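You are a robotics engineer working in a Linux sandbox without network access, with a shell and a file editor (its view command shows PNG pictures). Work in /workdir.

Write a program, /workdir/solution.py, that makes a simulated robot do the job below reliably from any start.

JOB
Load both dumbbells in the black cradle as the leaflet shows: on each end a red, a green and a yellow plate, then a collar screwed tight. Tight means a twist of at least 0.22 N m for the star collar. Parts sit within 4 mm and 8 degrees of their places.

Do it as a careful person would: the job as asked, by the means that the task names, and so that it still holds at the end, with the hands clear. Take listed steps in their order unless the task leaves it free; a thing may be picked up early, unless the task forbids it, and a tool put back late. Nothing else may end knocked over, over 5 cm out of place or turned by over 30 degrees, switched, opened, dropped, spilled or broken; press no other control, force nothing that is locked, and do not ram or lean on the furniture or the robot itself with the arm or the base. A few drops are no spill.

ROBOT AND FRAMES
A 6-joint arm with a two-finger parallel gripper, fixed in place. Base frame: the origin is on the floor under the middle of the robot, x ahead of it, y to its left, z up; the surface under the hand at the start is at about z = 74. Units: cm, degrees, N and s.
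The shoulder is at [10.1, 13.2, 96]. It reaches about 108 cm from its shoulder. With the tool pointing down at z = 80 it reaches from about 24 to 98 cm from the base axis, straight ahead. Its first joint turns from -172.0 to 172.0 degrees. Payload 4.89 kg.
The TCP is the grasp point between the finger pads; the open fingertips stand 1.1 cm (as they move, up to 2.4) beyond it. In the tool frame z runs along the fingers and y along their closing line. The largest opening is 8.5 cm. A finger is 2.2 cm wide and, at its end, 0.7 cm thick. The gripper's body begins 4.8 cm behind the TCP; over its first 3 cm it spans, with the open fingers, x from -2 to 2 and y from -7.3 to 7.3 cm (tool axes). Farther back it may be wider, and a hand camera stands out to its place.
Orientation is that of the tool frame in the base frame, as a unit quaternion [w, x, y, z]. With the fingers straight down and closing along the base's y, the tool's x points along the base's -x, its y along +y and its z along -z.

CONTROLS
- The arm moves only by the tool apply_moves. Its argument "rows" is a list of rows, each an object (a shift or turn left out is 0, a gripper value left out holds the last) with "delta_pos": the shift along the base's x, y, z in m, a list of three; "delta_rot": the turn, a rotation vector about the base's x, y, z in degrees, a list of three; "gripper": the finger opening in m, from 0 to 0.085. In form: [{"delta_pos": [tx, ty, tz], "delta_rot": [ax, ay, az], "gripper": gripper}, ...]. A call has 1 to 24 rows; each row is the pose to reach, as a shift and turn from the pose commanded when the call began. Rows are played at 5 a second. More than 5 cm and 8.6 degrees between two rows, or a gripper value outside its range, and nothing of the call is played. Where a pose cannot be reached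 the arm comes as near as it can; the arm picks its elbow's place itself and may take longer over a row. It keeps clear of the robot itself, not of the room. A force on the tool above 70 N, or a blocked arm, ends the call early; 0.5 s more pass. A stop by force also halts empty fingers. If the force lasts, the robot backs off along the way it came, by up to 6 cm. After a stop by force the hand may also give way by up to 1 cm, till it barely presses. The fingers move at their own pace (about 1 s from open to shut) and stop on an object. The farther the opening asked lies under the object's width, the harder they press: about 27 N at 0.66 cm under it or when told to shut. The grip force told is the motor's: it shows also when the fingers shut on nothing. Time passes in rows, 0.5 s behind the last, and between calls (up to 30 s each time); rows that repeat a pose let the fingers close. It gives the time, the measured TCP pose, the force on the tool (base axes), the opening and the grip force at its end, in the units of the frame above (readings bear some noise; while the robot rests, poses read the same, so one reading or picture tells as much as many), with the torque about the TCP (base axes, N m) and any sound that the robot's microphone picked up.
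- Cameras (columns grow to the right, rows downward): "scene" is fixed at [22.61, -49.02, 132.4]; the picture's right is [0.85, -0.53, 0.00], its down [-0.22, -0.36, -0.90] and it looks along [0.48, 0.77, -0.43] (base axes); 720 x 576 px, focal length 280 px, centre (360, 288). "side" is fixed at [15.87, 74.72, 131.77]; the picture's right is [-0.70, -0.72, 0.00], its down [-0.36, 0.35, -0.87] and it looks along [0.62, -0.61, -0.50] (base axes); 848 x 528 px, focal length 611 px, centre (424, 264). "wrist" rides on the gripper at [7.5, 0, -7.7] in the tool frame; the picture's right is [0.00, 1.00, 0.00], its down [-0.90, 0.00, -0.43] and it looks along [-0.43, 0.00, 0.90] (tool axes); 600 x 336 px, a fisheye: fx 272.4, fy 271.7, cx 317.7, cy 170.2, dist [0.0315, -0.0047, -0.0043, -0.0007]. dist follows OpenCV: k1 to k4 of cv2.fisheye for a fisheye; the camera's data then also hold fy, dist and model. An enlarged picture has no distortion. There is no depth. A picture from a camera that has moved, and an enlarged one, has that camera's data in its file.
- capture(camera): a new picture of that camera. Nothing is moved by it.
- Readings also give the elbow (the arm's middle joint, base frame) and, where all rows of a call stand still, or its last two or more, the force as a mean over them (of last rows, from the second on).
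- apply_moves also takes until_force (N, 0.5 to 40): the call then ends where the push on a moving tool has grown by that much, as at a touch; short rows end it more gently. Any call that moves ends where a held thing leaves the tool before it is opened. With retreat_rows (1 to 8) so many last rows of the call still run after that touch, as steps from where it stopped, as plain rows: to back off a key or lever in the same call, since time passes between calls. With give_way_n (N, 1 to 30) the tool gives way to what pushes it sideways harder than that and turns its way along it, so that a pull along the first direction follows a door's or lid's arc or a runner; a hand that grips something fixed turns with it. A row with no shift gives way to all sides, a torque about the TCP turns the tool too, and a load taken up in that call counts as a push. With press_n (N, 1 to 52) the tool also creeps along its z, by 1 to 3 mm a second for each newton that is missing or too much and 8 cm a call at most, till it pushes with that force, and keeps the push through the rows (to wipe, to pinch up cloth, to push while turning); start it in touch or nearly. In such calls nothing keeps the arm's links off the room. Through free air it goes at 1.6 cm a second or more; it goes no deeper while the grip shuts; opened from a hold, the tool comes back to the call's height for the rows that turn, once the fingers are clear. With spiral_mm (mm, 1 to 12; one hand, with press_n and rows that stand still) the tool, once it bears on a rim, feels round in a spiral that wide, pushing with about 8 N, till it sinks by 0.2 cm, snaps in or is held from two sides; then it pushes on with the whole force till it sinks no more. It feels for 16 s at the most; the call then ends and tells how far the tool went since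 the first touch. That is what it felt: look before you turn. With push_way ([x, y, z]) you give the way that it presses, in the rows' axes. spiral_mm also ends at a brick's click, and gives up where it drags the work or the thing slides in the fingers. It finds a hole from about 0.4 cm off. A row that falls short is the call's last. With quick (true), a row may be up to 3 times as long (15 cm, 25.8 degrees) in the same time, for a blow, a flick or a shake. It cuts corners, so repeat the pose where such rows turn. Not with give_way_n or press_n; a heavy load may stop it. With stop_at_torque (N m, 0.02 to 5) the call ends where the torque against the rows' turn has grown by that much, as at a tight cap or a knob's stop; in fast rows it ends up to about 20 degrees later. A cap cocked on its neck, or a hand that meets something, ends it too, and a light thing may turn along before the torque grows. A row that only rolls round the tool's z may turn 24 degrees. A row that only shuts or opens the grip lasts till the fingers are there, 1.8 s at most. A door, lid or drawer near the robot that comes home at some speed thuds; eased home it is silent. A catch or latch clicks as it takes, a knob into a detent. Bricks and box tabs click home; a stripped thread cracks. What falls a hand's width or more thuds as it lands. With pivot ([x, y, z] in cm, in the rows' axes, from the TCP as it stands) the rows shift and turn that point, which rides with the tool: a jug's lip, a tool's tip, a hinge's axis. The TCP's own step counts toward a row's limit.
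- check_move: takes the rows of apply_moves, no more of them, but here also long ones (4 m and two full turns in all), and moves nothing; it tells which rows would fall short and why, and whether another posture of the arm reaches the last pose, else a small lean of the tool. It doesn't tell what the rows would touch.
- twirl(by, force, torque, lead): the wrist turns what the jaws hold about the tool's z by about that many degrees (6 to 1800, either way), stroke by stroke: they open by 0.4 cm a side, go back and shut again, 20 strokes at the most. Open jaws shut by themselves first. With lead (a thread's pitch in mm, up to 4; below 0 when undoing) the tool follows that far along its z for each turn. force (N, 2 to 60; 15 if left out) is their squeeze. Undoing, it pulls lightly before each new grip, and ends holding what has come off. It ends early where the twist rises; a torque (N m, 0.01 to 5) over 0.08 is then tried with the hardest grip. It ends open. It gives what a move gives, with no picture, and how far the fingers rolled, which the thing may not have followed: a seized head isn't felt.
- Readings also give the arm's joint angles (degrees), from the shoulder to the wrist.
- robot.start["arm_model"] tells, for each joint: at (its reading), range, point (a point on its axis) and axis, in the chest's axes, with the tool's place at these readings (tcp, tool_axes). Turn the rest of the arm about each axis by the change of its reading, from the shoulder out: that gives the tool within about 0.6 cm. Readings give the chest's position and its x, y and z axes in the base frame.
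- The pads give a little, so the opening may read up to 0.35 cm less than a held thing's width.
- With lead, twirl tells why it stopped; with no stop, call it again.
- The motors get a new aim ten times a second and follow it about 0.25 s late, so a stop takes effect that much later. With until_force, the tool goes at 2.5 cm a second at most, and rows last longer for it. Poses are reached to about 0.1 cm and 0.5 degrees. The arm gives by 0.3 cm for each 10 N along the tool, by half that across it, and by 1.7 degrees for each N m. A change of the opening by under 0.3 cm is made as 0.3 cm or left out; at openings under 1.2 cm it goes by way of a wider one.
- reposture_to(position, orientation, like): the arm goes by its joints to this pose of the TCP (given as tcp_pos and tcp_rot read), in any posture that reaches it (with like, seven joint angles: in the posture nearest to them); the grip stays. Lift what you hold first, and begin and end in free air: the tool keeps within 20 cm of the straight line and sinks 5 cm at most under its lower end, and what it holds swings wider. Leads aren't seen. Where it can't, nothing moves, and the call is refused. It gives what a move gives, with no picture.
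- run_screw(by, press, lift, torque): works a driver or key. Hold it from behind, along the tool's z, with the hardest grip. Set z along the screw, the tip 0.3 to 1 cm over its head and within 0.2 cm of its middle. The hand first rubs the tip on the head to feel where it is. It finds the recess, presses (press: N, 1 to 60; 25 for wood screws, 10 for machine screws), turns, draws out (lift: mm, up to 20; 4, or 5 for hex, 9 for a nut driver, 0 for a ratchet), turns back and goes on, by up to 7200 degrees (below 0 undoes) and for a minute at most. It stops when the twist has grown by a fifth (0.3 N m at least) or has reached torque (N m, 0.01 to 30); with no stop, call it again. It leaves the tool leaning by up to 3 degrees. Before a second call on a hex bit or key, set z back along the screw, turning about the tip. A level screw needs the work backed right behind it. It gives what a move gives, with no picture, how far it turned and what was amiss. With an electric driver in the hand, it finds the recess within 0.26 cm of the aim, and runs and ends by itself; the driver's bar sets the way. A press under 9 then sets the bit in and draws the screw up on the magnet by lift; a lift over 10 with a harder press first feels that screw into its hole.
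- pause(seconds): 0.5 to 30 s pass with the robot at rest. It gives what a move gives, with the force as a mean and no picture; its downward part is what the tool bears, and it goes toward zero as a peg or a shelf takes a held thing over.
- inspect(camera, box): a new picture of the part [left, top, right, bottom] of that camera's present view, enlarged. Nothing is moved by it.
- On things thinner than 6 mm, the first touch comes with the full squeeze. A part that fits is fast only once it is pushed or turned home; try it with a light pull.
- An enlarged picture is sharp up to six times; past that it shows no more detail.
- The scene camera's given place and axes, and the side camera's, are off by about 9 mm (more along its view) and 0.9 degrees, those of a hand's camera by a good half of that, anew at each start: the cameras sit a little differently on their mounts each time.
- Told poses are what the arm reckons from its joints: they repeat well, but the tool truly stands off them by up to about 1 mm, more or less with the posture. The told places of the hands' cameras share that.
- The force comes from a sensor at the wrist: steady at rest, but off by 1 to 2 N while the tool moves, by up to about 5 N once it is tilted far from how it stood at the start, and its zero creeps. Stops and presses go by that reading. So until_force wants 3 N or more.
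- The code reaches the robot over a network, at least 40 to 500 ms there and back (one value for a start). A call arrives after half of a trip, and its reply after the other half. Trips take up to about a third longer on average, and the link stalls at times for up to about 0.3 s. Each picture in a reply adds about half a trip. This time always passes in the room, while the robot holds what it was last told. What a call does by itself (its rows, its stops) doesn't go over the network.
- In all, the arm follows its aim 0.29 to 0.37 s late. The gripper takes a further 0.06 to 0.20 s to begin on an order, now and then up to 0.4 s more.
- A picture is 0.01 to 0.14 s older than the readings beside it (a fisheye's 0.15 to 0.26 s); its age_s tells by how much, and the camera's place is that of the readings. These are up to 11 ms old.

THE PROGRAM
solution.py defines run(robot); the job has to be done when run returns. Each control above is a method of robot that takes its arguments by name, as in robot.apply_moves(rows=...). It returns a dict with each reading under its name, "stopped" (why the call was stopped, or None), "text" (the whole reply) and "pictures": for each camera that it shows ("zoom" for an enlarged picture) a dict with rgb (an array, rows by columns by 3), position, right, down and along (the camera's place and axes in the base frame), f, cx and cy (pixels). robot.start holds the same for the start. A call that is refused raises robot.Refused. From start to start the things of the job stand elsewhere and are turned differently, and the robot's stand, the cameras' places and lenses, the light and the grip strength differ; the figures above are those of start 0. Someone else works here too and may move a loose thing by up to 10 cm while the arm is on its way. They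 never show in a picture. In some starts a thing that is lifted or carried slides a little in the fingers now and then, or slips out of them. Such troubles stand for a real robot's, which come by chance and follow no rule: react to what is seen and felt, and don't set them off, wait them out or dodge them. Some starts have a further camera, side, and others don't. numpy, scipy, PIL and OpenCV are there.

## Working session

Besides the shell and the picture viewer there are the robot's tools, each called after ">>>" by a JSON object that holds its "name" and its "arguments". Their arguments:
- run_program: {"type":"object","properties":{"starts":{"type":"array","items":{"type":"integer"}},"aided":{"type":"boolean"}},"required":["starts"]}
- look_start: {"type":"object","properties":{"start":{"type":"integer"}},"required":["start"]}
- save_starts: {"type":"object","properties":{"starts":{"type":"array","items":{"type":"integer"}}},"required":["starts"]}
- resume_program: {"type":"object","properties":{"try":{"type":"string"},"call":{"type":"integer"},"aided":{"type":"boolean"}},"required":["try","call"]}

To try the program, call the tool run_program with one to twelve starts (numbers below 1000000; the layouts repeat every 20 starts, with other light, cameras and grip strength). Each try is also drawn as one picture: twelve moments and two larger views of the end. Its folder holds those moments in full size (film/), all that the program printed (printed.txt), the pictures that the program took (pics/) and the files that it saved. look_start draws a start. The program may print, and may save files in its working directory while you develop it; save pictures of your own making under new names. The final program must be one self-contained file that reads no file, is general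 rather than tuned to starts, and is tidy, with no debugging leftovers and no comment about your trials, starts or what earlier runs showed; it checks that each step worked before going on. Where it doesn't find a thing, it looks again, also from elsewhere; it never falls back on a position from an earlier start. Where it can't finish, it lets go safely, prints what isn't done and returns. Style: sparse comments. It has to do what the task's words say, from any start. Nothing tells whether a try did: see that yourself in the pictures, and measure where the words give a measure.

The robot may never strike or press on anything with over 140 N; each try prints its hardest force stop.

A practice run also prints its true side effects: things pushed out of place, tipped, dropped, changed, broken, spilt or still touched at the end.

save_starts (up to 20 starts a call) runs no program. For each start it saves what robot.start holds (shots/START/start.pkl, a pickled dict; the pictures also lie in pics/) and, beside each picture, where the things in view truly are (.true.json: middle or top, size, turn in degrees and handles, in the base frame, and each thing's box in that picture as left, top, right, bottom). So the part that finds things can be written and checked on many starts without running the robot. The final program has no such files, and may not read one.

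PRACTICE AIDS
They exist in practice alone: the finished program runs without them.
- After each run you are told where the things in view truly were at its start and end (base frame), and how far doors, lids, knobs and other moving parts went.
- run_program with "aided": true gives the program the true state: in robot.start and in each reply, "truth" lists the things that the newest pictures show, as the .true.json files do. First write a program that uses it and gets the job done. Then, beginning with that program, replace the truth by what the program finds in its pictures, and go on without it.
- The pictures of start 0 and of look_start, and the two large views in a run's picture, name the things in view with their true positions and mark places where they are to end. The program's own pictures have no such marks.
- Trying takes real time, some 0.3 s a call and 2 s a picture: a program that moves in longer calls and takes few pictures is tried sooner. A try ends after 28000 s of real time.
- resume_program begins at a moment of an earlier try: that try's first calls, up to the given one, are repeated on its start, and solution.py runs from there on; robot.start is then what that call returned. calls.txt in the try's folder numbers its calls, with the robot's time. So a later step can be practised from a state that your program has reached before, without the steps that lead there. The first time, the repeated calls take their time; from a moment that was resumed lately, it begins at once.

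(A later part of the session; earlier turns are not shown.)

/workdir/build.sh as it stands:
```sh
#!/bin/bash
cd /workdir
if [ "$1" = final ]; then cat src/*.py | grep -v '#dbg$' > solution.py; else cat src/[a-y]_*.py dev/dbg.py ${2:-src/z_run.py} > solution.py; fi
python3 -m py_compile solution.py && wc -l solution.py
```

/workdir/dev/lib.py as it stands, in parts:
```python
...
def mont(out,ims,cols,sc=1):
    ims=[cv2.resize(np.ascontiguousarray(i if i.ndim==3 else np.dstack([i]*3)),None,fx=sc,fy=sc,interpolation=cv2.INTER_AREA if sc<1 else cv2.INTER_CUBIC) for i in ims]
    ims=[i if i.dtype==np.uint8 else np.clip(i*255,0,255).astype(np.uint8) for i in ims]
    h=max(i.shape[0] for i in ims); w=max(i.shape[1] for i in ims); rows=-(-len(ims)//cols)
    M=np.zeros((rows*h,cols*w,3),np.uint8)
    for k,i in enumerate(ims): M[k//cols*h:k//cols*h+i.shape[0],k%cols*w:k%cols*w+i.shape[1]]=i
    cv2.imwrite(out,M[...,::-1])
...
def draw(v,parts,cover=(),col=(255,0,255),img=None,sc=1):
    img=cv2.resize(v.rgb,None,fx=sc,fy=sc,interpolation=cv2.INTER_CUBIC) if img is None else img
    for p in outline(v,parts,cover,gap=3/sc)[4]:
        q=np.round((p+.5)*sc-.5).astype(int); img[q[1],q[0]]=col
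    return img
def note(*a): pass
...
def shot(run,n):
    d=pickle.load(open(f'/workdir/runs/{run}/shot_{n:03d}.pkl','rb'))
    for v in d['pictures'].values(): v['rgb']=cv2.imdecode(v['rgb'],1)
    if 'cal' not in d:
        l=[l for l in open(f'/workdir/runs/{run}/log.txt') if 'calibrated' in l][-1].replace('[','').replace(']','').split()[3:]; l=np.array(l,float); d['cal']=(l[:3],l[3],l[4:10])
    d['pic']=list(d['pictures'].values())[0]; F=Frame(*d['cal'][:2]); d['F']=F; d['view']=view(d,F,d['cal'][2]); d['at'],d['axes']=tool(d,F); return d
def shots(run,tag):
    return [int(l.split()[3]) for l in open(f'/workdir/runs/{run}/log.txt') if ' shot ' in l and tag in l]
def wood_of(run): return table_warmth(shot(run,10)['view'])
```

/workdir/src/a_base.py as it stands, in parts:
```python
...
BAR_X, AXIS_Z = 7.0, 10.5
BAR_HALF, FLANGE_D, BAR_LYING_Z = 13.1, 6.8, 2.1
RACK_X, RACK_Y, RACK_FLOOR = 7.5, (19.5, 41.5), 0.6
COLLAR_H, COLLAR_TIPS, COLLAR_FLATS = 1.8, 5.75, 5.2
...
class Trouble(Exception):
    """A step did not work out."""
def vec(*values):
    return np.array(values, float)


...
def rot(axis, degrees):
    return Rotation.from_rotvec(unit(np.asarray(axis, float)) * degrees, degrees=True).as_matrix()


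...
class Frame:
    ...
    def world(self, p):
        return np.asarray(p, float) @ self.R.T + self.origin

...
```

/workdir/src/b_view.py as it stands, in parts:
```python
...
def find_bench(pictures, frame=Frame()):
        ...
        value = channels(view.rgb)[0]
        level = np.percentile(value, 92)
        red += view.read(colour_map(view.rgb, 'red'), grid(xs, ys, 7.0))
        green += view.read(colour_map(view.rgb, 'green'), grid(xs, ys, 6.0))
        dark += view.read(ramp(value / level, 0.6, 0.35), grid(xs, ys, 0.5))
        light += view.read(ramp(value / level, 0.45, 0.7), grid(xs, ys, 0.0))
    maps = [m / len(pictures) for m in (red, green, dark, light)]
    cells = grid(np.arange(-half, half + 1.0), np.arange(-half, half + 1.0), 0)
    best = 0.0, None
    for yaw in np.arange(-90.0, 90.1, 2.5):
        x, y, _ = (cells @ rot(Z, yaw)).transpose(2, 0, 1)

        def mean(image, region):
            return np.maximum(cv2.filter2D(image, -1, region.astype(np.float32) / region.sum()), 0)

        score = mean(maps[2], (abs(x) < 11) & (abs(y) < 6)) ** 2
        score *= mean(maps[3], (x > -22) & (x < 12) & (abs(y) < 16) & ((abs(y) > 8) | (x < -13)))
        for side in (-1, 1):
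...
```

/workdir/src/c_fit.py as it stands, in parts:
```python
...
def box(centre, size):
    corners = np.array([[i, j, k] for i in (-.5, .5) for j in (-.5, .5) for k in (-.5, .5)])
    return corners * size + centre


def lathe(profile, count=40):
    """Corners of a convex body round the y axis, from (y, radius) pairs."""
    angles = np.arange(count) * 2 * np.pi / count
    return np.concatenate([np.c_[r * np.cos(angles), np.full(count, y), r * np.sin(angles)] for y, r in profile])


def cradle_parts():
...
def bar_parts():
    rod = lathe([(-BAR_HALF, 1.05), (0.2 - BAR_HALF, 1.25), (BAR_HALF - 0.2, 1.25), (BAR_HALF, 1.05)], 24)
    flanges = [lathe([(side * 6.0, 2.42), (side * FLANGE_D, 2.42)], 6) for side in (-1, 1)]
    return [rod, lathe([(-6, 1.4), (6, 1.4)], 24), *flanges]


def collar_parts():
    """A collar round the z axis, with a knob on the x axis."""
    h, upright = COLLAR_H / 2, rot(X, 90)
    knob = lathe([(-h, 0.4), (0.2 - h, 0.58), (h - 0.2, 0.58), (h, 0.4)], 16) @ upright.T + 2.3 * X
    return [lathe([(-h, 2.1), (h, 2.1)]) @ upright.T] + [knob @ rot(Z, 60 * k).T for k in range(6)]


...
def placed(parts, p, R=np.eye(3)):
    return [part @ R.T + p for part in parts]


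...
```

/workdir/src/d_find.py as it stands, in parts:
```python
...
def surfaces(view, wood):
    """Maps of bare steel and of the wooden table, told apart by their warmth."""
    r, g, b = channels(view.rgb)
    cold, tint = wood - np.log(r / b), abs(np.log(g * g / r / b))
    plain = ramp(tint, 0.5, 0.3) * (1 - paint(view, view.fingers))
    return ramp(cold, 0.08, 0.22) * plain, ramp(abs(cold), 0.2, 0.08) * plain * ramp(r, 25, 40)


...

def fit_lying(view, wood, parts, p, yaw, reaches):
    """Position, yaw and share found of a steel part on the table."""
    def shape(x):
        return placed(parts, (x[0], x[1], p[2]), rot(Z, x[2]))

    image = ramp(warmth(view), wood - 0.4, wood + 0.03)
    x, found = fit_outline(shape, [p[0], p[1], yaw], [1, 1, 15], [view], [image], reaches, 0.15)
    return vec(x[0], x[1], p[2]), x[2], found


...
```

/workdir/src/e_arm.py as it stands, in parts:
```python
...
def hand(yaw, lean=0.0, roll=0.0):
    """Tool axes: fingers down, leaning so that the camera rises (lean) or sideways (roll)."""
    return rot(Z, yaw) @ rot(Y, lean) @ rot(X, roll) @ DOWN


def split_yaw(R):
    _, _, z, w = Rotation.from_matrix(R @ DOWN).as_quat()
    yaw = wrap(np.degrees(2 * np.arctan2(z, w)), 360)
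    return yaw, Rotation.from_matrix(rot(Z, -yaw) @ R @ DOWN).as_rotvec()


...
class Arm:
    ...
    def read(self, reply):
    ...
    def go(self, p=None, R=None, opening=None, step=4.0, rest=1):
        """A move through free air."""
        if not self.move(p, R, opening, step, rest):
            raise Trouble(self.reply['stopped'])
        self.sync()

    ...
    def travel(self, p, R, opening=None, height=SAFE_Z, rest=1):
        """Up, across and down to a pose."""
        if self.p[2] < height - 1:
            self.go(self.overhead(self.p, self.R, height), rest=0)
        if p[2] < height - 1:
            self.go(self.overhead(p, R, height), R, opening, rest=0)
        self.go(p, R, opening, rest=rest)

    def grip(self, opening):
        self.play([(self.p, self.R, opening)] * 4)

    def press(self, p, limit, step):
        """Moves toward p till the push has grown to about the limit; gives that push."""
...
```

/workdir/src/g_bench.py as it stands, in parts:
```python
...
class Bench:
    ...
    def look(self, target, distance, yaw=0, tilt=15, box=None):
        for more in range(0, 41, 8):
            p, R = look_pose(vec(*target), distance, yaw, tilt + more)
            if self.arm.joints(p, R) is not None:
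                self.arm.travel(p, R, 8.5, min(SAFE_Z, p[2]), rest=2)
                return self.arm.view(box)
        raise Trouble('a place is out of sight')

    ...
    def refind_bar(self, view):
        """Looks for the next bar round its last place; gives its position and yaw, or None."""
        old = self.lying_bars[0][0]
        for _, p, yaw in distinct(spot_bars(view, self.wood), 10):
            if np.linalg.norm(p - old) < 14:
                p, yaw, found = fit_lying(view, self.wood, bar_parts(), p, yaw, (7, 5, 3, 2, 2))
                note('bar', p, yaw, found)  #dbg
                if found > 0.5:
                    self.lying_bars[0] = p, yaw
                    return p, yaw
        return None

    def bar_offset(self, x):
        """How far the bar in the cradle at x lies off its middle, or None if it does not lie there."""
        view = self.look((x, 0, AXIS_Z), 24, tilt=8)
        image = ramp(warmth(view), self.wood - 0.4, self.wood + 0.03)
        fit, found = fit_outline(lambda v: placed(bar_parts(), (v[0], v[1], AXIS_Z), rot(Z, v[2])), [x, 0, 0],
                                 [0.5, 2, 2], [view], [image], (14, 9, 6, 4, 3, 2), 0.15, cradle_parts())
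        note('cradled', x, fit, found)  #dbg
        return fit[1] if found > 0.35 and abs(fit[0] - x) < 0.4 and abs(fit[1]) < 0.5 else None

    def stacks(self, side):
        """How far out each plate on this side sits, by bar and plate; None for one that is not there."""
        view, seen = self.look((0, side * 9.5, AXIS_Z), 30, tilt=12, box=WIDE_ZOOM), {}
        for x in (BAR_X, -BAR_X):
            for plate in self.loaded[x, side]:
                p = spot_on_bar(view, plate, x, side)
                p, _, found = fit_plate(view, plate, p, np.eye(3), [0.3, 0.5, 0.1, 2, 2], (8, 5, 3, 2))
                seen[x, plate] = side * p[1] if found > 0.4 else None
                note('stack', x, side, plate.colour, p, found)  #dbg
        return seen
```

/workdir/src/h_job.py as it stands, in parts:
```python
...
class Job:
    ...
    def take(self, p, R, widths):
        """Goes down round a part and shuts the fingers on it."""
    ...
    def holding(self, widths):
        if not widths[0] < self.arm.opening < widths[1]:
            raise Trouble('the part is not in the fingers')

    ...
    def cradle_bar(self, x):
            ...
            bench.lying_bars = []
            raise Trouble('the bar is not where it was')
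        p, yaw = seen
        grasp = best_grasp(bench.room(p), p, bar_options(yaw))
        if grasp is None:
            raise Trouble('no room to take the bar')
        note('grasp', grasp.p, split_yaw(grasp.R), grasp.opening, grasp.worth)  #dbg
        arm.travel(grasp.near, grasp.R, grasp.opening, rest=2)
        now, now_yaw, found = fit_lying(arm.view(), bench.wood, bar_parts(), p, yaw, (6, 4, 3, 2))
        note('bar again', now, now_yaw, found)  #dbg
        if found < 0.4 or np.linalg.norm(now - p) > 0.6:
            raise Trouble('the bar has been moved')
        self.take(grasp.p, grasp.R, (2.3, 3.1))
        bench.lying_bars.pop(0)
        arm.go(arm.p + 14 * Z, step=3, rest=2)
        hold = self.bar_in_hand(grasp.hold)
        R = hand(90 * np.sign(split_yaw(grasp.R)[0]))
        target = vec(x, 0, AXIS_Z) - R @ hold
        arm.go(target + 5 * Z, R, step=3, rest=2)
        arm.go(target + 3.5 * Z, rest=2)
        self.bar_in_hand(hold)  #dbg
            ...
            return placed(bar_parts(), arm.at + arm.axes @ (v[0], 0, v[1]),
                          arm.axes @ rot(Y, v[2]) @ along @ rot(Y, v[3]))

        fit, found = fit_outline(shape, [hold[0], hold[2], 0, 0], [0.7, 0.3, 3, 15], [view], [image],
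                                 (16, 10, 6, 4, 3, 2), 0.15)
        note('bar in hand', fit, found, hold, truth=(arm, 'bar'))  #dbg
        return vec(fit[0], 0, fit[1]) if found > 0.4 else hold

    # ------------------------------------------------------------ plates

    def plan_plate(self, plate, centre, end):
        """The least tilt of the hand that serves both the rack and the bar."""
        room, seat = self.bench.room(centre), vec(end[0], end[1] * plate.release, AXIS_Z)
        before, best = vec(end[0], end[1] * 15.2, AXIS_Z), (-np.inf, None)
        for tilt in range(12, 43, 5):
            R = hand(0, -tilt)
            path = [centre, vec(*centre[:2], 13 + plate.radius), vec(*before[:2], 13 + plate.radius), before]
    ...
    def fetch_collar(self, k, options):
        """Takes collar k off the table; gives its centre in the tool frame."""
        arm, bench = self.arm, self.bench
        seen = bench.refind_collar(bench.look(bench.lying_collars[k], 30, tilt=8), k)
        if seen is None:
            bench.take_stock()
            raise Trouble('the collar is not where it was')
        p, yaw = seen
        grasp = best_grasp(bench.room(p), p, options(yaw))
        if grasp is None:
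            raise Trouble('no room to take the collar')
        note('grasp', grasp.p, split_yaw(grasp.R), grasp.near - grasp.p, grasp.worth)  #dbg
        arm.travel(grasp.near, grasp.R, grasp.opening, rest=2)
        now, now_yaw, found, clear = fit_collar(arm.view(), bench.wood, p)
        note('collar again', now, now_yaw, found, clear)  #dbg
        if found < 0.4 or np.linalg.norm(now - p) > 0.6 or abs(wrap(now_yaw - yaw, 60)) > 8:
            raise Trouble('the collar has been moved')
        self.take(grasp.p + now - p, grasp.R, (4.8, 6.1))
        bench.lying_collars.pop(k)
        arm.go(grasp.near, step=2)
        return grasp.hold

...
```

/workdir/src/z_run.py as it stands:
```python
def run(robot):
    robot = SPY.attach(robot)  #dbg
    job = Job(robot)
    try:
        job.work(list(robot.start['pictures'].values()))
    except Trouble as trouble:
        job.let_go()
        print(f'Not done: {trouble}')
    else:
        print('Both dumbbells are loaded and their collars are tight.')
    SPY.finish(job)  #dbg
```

View /workdir/pics/m.png

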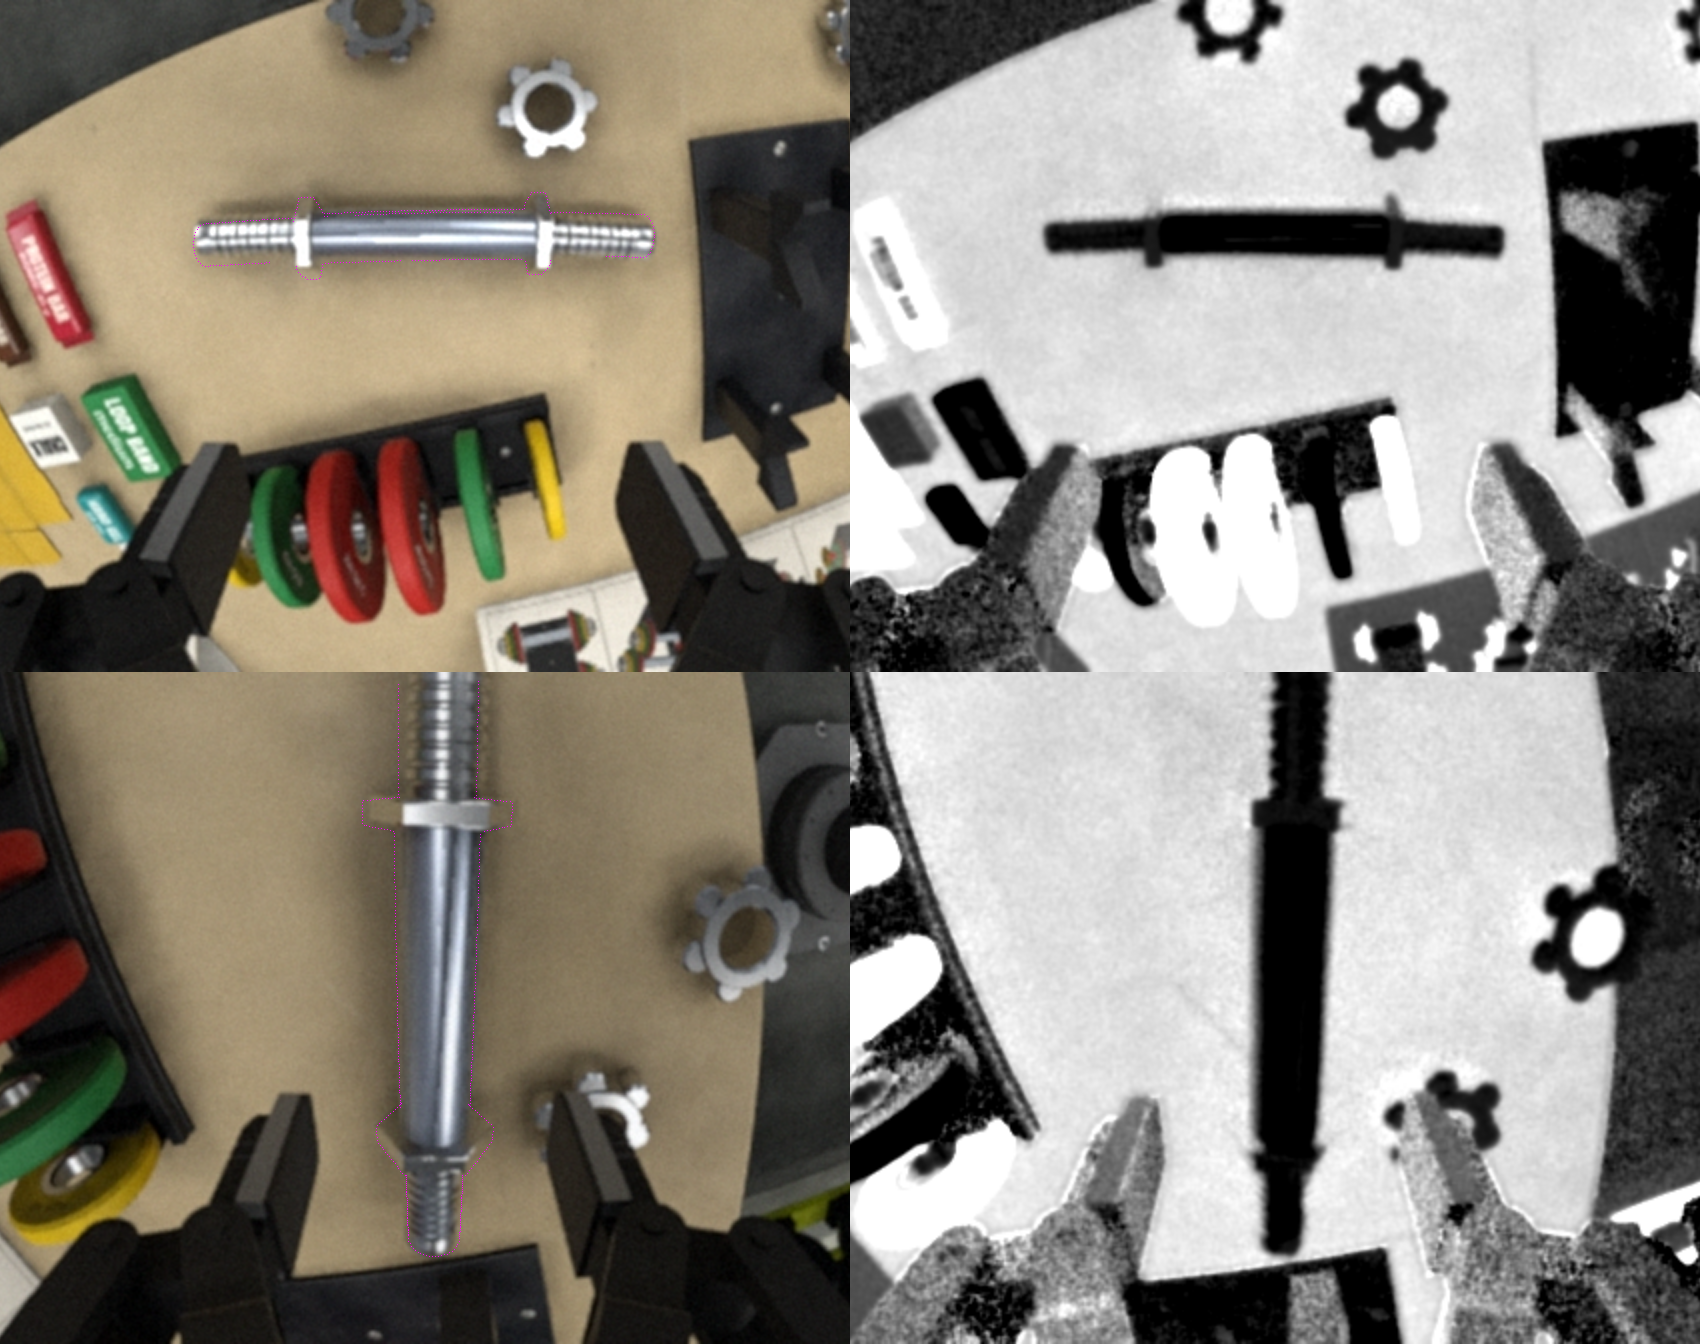

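```bash
cd /workdir && cat > dev/ed.py <<'E'
def sub(p,a,b):
    p='/workdir/src/'+p; s=open(p).read(); assert s.count(a)>=1,(p,a); open(p,'w').write(s.replace(a,b))
def between(p,a,b,new):
    p='/workdir/src/'+p; s=open(p).read(); i=s.index(a); j=s.index(b,i) if b else len(s); open(p,'w').write(s[:i]+new+s[j:])
E
cd dev && python3 - <<'E'
from ed import *
sub('c_fit.py','def collar_parts():','''def bar_shine():
    """The part of a bar that looks like steel from above; its flanks mirror the table."""
    rod = lathe([(-BAR_HALF, 0.7), (0.2 - BAR_HALF, 0.92), (BAR_HALF - 0.2, 0.92), (BAR_HALF, 0.7)], 16)
    flanges = [box((0, side * 6.4, 1.55), (2.5, 0.8, 1.1)) for side in (-1, 1)]
    return [rod, lathe([(-6, 1.17), (6, 1.17)], 16), *flanges]


def collar_parts():''')
E
cat > t16.py <<'E'
from lib import *
ims=[]
for run,L in (('012_start9',((21,(-9.5,-23,2.1),-14),(22,(-9.66,-23.16,2.1),-13.7),(23,(-9.5,-23.7,2.1),-12))),('012_start5',[(n,(-11.5,29.75,2.1),2) for n in shots('012_start5','cradle_bar/att') if n not in shots('012_start5','stock')][:2])):
  wood=wood_of(run)
  for n,p,yaw in L:
    s=shot(run,n); v=s['view']
    p,yaw,f=fit_lying(v,wood,bar_shine(),p,yaw,(7,5,3,2,2)); print(n,p,s['F'].world(p),yaw,f)
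    ims+=[draw(v,placed(bar_shine(),p,rot(Z,yaw)),v.fingers,sc=2)[:,300:1000]]
mont('../pics/m.png',ims[:2],2,1)
E
python3 t16.py
```

```text
21 [ -9.67 -23.23   2.1 ] [ 74.56 -16.11  76.13] -15.020862703935904 0.9357089400291443
22 [ -9.88 -23.21   2.1 ] [ 74.35 -16.09  76.13] -14.786778240365619 0.6931302547454834
23 [ -9.72 -23.3    2.1 ] [ 74.51 -16.18  76.13] -14.790033817251505 0.9570183753967285
12 [-11.46  29.82   2.1 ] [62.53 31.82 75.99] 2.749397745789548 0.9381018280982971
17 [-11.47  29.73   2.1 ] [62.52 31.73 75.99] 2.7019590963105626 0.9045533537864685
```

```bash
cd /workdir/dev && python3 - <<'E'
from ed import *
sub('g_bench.py',"fit_lying(view, self.wood, bar_parts(),","fit_lying(view, self.wood, bar_shine(),")
between('g_bench.py',"    def bar_offset","    def stacks",'''    def bar_offset(self, x):
        """How far along the cradle the bar at x lies off its place, or None if it does not lie there."""
        view = self.look((x, 0, AXIS_Z), 22, tilt=8)
        steel, table = surfaces(view, self.wood)
        ys, best = np.arange(-3, 3.1, 0.2), (0.0, None)
        for y in ys[::5]:
            p, yaw, found = fit_lying(view, self.wood, bar_shine(), vec(x, y, AXIS_Z), 0, (7, 5, 3, 2), cradle_parts())
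            if found > best[0] and abs(p[0] - x) < 0.6 and abs(yaw) < 3:
                best = found, p[1]
            note('cradled', x, p, yaw, found)  #dbg
        return best[1] if best[0] > 0.4 else None

'''.replace("        steel, table = surfaces(view, self.wood)\n        ys, best = np.arange(-3, 3.1, 0.2), (0.0, None)\n        for y in ys[::5]:","        best = 0.0, None\n        for y in (0, 0.8, -0.8, 1.6, -1.6, 2.4, -2.4):"))
sub('d_find.py',"def fit_lying(view, wood, parts, p, yaw, reaches):","def fit_lying(view, wood, parts, p, yaw, reaches, cover=()):")
sub('d_find.py',"[view], [image], reaches, 0.15)\n    return vec","[view], [image], reaches, 0.15, cover)\n    return vec")
sub('h_job.py',"bench.wood, bar_parts(), p, yaw, (6, 4, 3, 2))","bench.wood, bar_shine(), p, yaw, (6, 4, 3, 2))")
between('h_job.py',"        self.take(grasp.p, grasp.R, (2.3, 3.1))","    # ------------------------------------------------------------ plates",'''        self.take(grasp.p + now - p, grasp.R, BAR_WIDTHS)
        bench.lying_bars.pop(0)
        R = hand(90 * np.sign(split_yaw(grasp.R)[0]))
        arm.go(arm.p + 14 * Z, step=3)
        arm.go(vec(x, 0, AXIS_Z + 5) - R @ grasp.hold, R, step=3)
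        for _ in range(3):
            seat = vec(x, 0, AXIS_Z) - R @ grasp.hold
            arm.go(seat + 2.2 * Z)
            push = arm.press(seat - 0.8 * Z, 5, 0.2)
            note('lowered', push, arm.at - seat, arm.force, arm.torque, truth=(arm, 'bar'))  #dbg
            self.holding(BAR_WIDTHS)
            arm.grip(5.5)
            arm.go(arm.p + 7 * Z)
            offset = bench.bar_offset(x)
            if offset is None:
                break
            if abs(offset) < 0.42:
                bench.cradled.append(x)
                return
            arm.travel(seat + (0, offset, 5), R, 5.5)
            self.take(seat + (0, offset, 0.5), R, BAR_WIDTHS)
            arm.go(arm.p + 2 * Z)
        raise Trouble('the bar does not lie in the cradle')

''')
sub('a_base.py',"RACK_X, RACK_Y,","BAR_WIDTHS, COLLAR_WIDTHS = (2.3, 3.1), (4.8, 6.1)\nRACK_X, RACK_Y,")
sub('h_job.py',"(4.8, 6.1)","COLLAR_WIDTHS")
E
cd .. && ./build.sh
```

```text
1397 solution.py
```

>>> {"name": "run_program", "arguments": {"starts": [5,9], "aided": true}}

```text
start 5: the program ran to its end; ended at 532 s after 233 calls; force stops 0; side effects: none; picture: runs/013_start5/film.png
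truly, at the start (base frame, cm): dumbbell bar middle [62.5, 31.8, 76.1], turned -176.0 degrees; large red plate middle [81.5, 39.1, 80.3], turned 0.0 degrees; medium green plate middle [81.5, 43.5, 79.6], turned 0.0 degrees; small yellow plate middle [81.5, 34.7, 78.6], turned 0.0 degrees; large red plate middle [81.5, 21.5, 80.3], turned 0.0 degrees; medium green plate middle [81.5, 30.3, 79.6], turned 0.0 degrees; small yellow plate middle [81.5, 25.9, 78.6], turned 0.0 degrees; dumbbell bar middle [54.9, -25.4, 76.1], turned 92.0 degrees; large red plate middle [81.5, -26.3, 80.3], turned 0.0 degrees; medium green plate middle [81.5, -21.9, 79.6], turned 0.0 degrees; small yellow plate middle [81.5, -17.5, 78.6], turned 0.0 degrees; large red plate middle [81.5, -30.7, 80.3], turned 0.0 degrees; medium green plate middle [81.5, -35.1, 79.6], turned 0.0 degrees; small yellow plate middle [81.5, -39.5, 78.6], turned 0.0 degrees; star collar middle [62.7, -11.4, 74.9], turned 175.0 degrees; star collar middle [71.0, 20.9, 74.9], turned -86.0 degrees
truly, at the end (base frame, cm): dumbbell bar middle [81.0, 1.8, 84.5], turned 0.0 degrees; large red plate middle [67.0, 9.5, 84.4], turned 0.0 degrees; medium green plate middle [81.0, 10.7, 84.4], turned 180.0 degrees; small yellow plate middle [81.5, 34.7, 78.6], turned 0.0 degrees; large red plate middle [81.0, 9.3, 84.4], turned -180.0 degrees; medium green plate middle [82.0, 30.3, 79.7], turned 180.0 degrees; small yellow plate middle [81.5, 25.9, 78.6], turned 0.0 degrees; dumbbell bar middle [67.0, 2.0, 84.5], turned 0.0 degrees; large red plate middle [81.0, -5.9, 84.4], turned -180.0 degrees; medium green plate middle [67.0, 10.8, 84.4], turned -180.0 degrees; small yellow plate middle [81.5, -17.5, 78.6],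 turned 0.0 degrees; large red plate middle [67.0, -5.5, 84.4], turned -180.0 degrees; medium green plate middle [81.0, -9.0, 84.4], turned -180.0 degrees; small yellow plate middle [81.5, -39.5, 78.6], turned 0.0 degrees; star collar middle [62.7, -11.4, 74.9], turned 175.0 degrees; star collar middle [71.0, 20.9, 74.9], turned -86.0 degrees
Not done: green plate: no green plate was found

start 9: the program ran to its end; ended at 127 s after 51 calls; force stops 0; side effects: none; picture: runs/013_start9/film.png
truly, at the start (base frame, cm): dumbbell bar middle [67.1, 33.1, 76.1], turned 176.0 degrees; large red plate middle [91.5, 44.1, 80.3], turned 0.0 degrees; medium green plate middle [91.5, 48.5, 79.6], turned 0.0 degrees; small yellow plate middle [91.5, 39.7, 78.6], turned 0.0 degrees; large red plate middle [91.5, 26.5, 80.3], turned 0.0 degrees; medium green plate middle [91.5, 35.3, 79.6], turned 0.0 degrees; small yellow plate middle [91.5, 30.9, 78.6], turned 0.0 degrees; dumbbell bar middle [74.3, -16.3, 76.1], turned 72.0 degrees; large red plate middle [91.5, -21.3, 80.3], turned 0.0 degrees; medium green plate middle [91.5, -16.9, 79.6], turned 0.0 degrees; small yellow plate middle [91.5, -12.5, 78.6], turned 0.0 degrees; large red plate middle [91.5, -25.7, 80.3], turned 0.0 degrees; medium green plate middle [91.5, -30.1, 79.6], turned 0.0 degrees; small yellow plate middle [91.5, -34.5, 78.6], turned 0.0 degrees; star collar middle [102.3, -3.9, 74.9], turned -83.0 degrees; star collar middle [82.9, 18.3, 74.9], turned -177.0 degrees
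truly, at the end (base frame, cm): dumbbell bar middle [67.1, 33.1, 76.1], turned 176.0 degrees; large red plate middle [91.5, 44.1, 80.3], turned 0.0 degrees; medium green plate middle [91.5, 48.5, 79.6], turned 0.0 degrees; small yellow plate middle [91.5, 39.7, 78.6], turned 0.0 degrees; large red plate middle [91.5, 26.5, 80.3], turned 0.0 degrees; medium green plate middle [91.5, 35.3, 79.6], turned 0.0 degrees; small yellow plate middle [91.5, 30.9, 78.6], turned 0.0 degrees; dumbbell bar middle [74.3, -16.3, 76.1], turned 72.0 degrees; large red plate middle [91.5, -21.3, 80.3], turned 0.0 degrees; medium green plate middle [91.5, -16.9, 79.6], turned 0.0 degrees; small yellow plate middle [91.5, -12.5, 78.6], turned 0.0 degrees; large red plate middle [91.5, -25.7, 80.3], turned 0.0 degrees; medium green plate middle [91.5, -30.1, 79.6], turned 0.0 degrees; small yellow plate middle [91.5, -34.5, 78.6], turned 0.0 degrees; star collar middle [100.9, 2.7, 74.9], turned -84.0 degrees; star collar middle [82.9, 18.3, 74.9], turned -177.0 degrees
Not done: collar: no room to take the collar
```

```bash
cd /workdir; grep -v shot runs/013_start9/log.txt | cut -c1-150 | sed -n '4,12p'; grep -v "shot\|cradled" runs/013_start5/log.txt | cut -c1-230 | sed -n '4,200p'
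```

```text
  22   41.5 STEP collar ([18.25 -11.00 0.90])
  24   55.4 collar [18.49 -11.01 0.90] -23.24 0.64 0.29
  24   55.4 grasp [18.14 -11.05 2.52] (6.76 [0.00 -0.49 0.00]) [0.00 0.00 9.00] 1.30
  28   63.4 collar again [18.22 -11.04 0.90] -21.74 0.48 0.22
  34   76.8 TROUBLE collar something is in the way of the fingers
  37   83.0 STEP collar ([18.25 -11.00 0.90])
  39   88.7 collar [16.93 -4.27 0.90] -24.91 0.74 0.27
  39   88.7 TROUBLE collar no room to take the collar
  41   96.4 STEP collar ([18.25 -11.00 0.90])
  22   43.4 STEP bar (7.00)
  24   52.5 bar [-11.51 29.76 2.10] 2.67 0.90
  24   52.5 grasp [-11.51 29.76 2.85] (92.67 [0.00 0.00 0.00]) 5.50 1.50
  27   60.5 bar again [-11.61 29.78 2.10] 2.65 0.72
  30   70.3 take -0.07 2.77 [0.59 0.77 1.06]
  38   88.3 lowered 1.41 [-0.04 0.02 0.06] [-0.90 0.30 -4.50] [-0.11 0.05 -0.06] T bench [7.01 -0.00 10.62] tool [0.02 -0.05 0.69] yaw -13.0 tilt 90
  43   98.4 STEP bar (-7.00)
  45  102.9 bar [-19.04 -27.38 2.10] 0.01 0.84
  45  102.9 grasp [-19.04 -27.38 2.85] (90.01 [0.00 0.00 0.00]) 5.50 1.50
  48  110.9 bar again [-19.18 -27.34 2.10] 0.35 0.64
  51  120.7 take 0.32 2.77 [0.52 0.37 0.85]
  59  138.4 lowered 0.70 [-0.01 -0.01 0.14] [-0.60 0.40 -5.20] [-0.12 0.01 -0.03] T bench [-6.99 -0.00 10.62] tool [-0.01 -0.02 0.77] yaw 32.0 tilt 90
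  64  148.5 STEP red plate (red (7.00 1))
  64  148.5 plate plan [7.50 19.50 6.35] 0.50 (0.00 [0.00 -0.21 0.00])
  66  152.2 racked [7.50 19.50 6.35] [7.48 19.50 6.35] [0.12 -0.00 0.03] 0.87
  70  161.7 take -0.11 1.40 [0.52 0.91 0.69]
  74  168.0 plate in hand [0.90 0.01 5.03] [0.89 0.00 5.11] [-0.04 0.00 0.00] 1.00 [0.53 0.43 -6.88] T bench [7.01 15.20 10.62] tool [0.88 -0.05 5.01] yaw 114.0 tilt 90
  77  176.5 slide_on [0.00 0.00 0.00] 1.00 1.92 1.45 [0.03 1.88 -5.49]
  79  184.0 home 4.60 7.18 [-1.44 6.48 -5.46] T bench [7.01 7.20 10.52] tool [0.85 -0.04 5.03] yaw 98.0 tilt 91
  82  190.4 STEP red plate (red (-7.00 1))
  82  190.4 plate plan [7.50 37.25 6.35] 0.50 (0.00 [0.00 -0.21 0.00])
  84  193.9 racked [7.50 37.25 6.35] [7.51 37.07 6.35] [0.14 -0.00 0.22] 0.79
  88  203.4 take 0.18 1.40 [0.42 0.47 0.76]
  92  211.5 plate in hand [0.90 -0.03 5.13] [0.89 0.00 5.11] [-0.08 -0.00 -0.01] 0.99 [0.29 0.55 -6.78] T bench [-6.99 15.20 10.52] tool [0.88 -0.03 5.10] yaw -100.0 tilt 90
  95  220.0 slide_on [0.00 0.00 0.00] 0.31 1.89 1.45 [-0.14 1.30 -6.24]
  96  225.6 home 8.10 7.15 [0.01 9.40 -5.06] T bench [-6.99 7.20 10.52] tool [0.86 -0.02 5.12] yaw 102.0 tilt 90
 102  235.6 stack 7.00 1 red [6.97 7.19 10.40] 0.82
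 102  235.6 stack -7.00 1 red [-7.05 7.19 10.41] 0.93
 102  235.6 STEP red plate (red (7.00 -1))
 102  235.6 plate plan [7.50 -28.25 6.35] 0.50 (0.00 [0.00 -0.21 0.00])
 104  240.1 racked [7.50 -28.25 6.35] [7.52 -28.28 6.35] [0.01 0.00 -0.04] 0.97
 108  249.8 take -0.18 1.40 [0.35 1.03 0.47]
 112  256.9 plate in hand [0.96 -0.00 5.11] [0.89 0.00 5.11] [0.13 0.00 -0.01] 1.00 [0.37 0.85 -6.83] T bench [6.81 -15.20 10.62] tool [0.98 0.03 5.00] yaw 134.0 tilt 90
 115  265.4 slide_on [0.00 0.00 0.00] -0.10 1.88 1.45 [0.15 0.55 -6.66]
 120  277.8 home 2.15 7.69 [-0.60 -1.60 -7.00] T bench [7.11 -7.80 10.62] tool [0.91 -0.08 5.01] yaw -96.0 tilt 89
 122  282.0 STEP red plate (red (-7.00 -1))
 122  282.0 plate plan [7.50 -32.75 6.35] 0.50 (0.00 [0.00 -0.21 0.00])
 124  285.2 racked [7.50 -32.75 6.35] [7.51 -32.70 6.35] [-0.06 -0.00 -0.09] 1.00
 128  294.7 take -0.03 1.40 [0.15 0.74 1.03]
 132  302.6 plate in hand [0.89 -0.02 5.09] [0.89 0.00 5.11] [0.03 0.00 -0.07] 0.97 [0.40 0.31 -6.86] T bench [-6.99 -15.20 10.62] tool [0.86 0.00 5.02] yaw 123.0 tilt 90
 135  311.0 slide_on [0.00 0.00 0.00] 1.19 1.89 1.45 [0.57 -0.98 -5.90]
 139  322.0 home 10.46 7.40 [-0.37 -11.44 -6.09] T bench [-6.99 -7.60 10.62] tool [0.88 -0.12 5.07] yaw -89.0 tilt 88
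 145  331.7 stack 7.00 -1 red [6.97 -7.72 10.40] 0.88
 145  331.7 stack -7.00 -1 red [-7.06 -7.48 10.41] 0.91
 145  331.7 STEP green plate (green (7.00 1))
 145  331.7 plate plan [7.50 28.25 5.55] 0.50 (0.00 [0.00 -0.21 0.00])
 147  336.2 racked [7.50 28.25 5.55] [7.48 28.27 5.55] [0.33 0.00 -0.09] 0.62
 151  345.7 take 0.04 1.33 [0.21 0.10 0.55]
 152  347.7    !! stopped in row 5: the held thing left the tool; the commanded pose is now the measured one | sound: None
 152  347.7 TROUBLE green plate stopped in row 5: the held thing left the tool; the commanded pose is now the measured one
 154  351.8 STEP green plate (green (7.00 1))
 154  351.8 plate plan [7.50 41.50 5.55] 0.50 (0.00 [0.00 -0.21 0.00])
 156  354.5 racked [7.50 41.50 5.55] [7.45 41.46 5.55] [0.17 -0.00 0.25] 0.74
 160  363.7 take -0.41 1.33 [0.10 0.60 0.81]
 164  371.6 plate in hand [0.87 -0.00 4.60] [0.81 0.00 4.71] [-0.05 -0.00 -0.04] 1.00 [0.32 0.32 -4.42] T bench [7.01 15.10 10.62] tool [0.80 0.04 4.61] yaw -101.0 tilt 90
 167  380.1 slide_on [0.00 0.00 0.00] 0.11 1.87 1.45 [-0.17 0.85 -3.79]
 168  383.1 home -0.54 10.95 [-0.20 0.31 -4.64] T bench [7.11 10.90 10.62] tool [0.73 -0.04 4.56] yaw -105.0 tilt 90
 170  387.4 STEP green plate (green (-7.00 1))
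 170  387.4 plate plan [7.50 -23.75 5.55] 0.50 (0.00 [0.00 -0.21 0.00])
 172  391.2 racked [7.50 -23.75 5.55] [7.46 -23.85 5.55] [0.28 -0.00 0.02] 0.85
 176  400.7 take -0.03 1.29 [0.25 -0.54 0.74]
 181  411.6 plate in hand [0.80 0.01 4.61] [0.81 0.00 4.71] [-0.36 0.00 0.05] 1.00 [0.38 0.15 -4.19] T bench [-6.99 15.10 10.62] tool [0.73 -0.03 4.63] yaw -99.0 tilt 90
 187  425.5 slide_on [0.00 0.00 0.00] 1.95 1.81 1.45 [-2.06 2.38 -0.54]
 189  429.9 home 0.07 11.12 [-1.80 2.45 -2.11] T bench [-6.99 11.10 10.52] tool [0.79 -0.08 4.66] yaw 164.0 tilt 90
 191  434.2 STEP green plate (green (-7.00 1))
 198  452.0 pushed 1.60 -0.01 [2.10 1.30 0.70]
 199  454.0 STEP green plate (green (7.00 1))
 203  465.4 pushed 30.93 0.14 [13.90 31.20 3.70]
 207  473.9 stack 7.00 1 red [6.98 7.12 10.40] 0.77
 207  473.9 stack 7.00 1 green [7.04 8.75 10.40] 0.97
 207  473.9 stack -7.00 1 red [-7.06 7.27 10.40] 0.82
 207  473.9 stack -7.00 1 green [-7.04 8.91 10.40] 0.90
 207  473.9 STEP green plate (green (7.00 -1))
 207  473.9 plate plan [7.50 -37.25 5.55] 0.50 (0.00 [0.00 -0.21 0.00])
 209  478.9 racked [7.50 -37.25 5.55] [7.50 -37.06 5.55] [-0.03 -0.00 -0.25] 0.81
 213  488.4 take 0.38 1.33 [0.16 -0.16 0.76]
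 217  496.1 plate in hand [0.77 -0.01 4.66] [0.81 0.00 4.71] [-0.15 0.00 0.12] 0.98 [0.40 0.14 -4.12] T bench [7.11 -15.20 10.52] tool [0.72 0.02 4.62] yaw -120.0 tilt 90
 220  504.6 slide_on [0.00 0.00 0.00] 0.11 1.97 1.45 [0.43 -0.13 -4.18]
 221  507.6 home 0.02 10.97 [0.51 -0.15 -4.35] T bench [7.11 -11.00 10.62] tool [0.65 -0.03 4.62] yaw -124.0 tilt 90
 223  511.9 STEP green plate (green (-7.00 -1))
 223  511.9 TROUBLE green plate no green plate was found
 225  515.8 STEP green plate (green (-7.00 -1))
 225  515.8 TROUBLE green plate no green plate was found
 227  519.9 STEP green plate (green (-7.00 -1))
 227  519.9 TROUBLE green plate no green plate was found
 229  523.9 STEP green plate (green (-7.00 -1))
 229  523.9 TROUBLE green plate no green plate was found
 233  531.7 END
```

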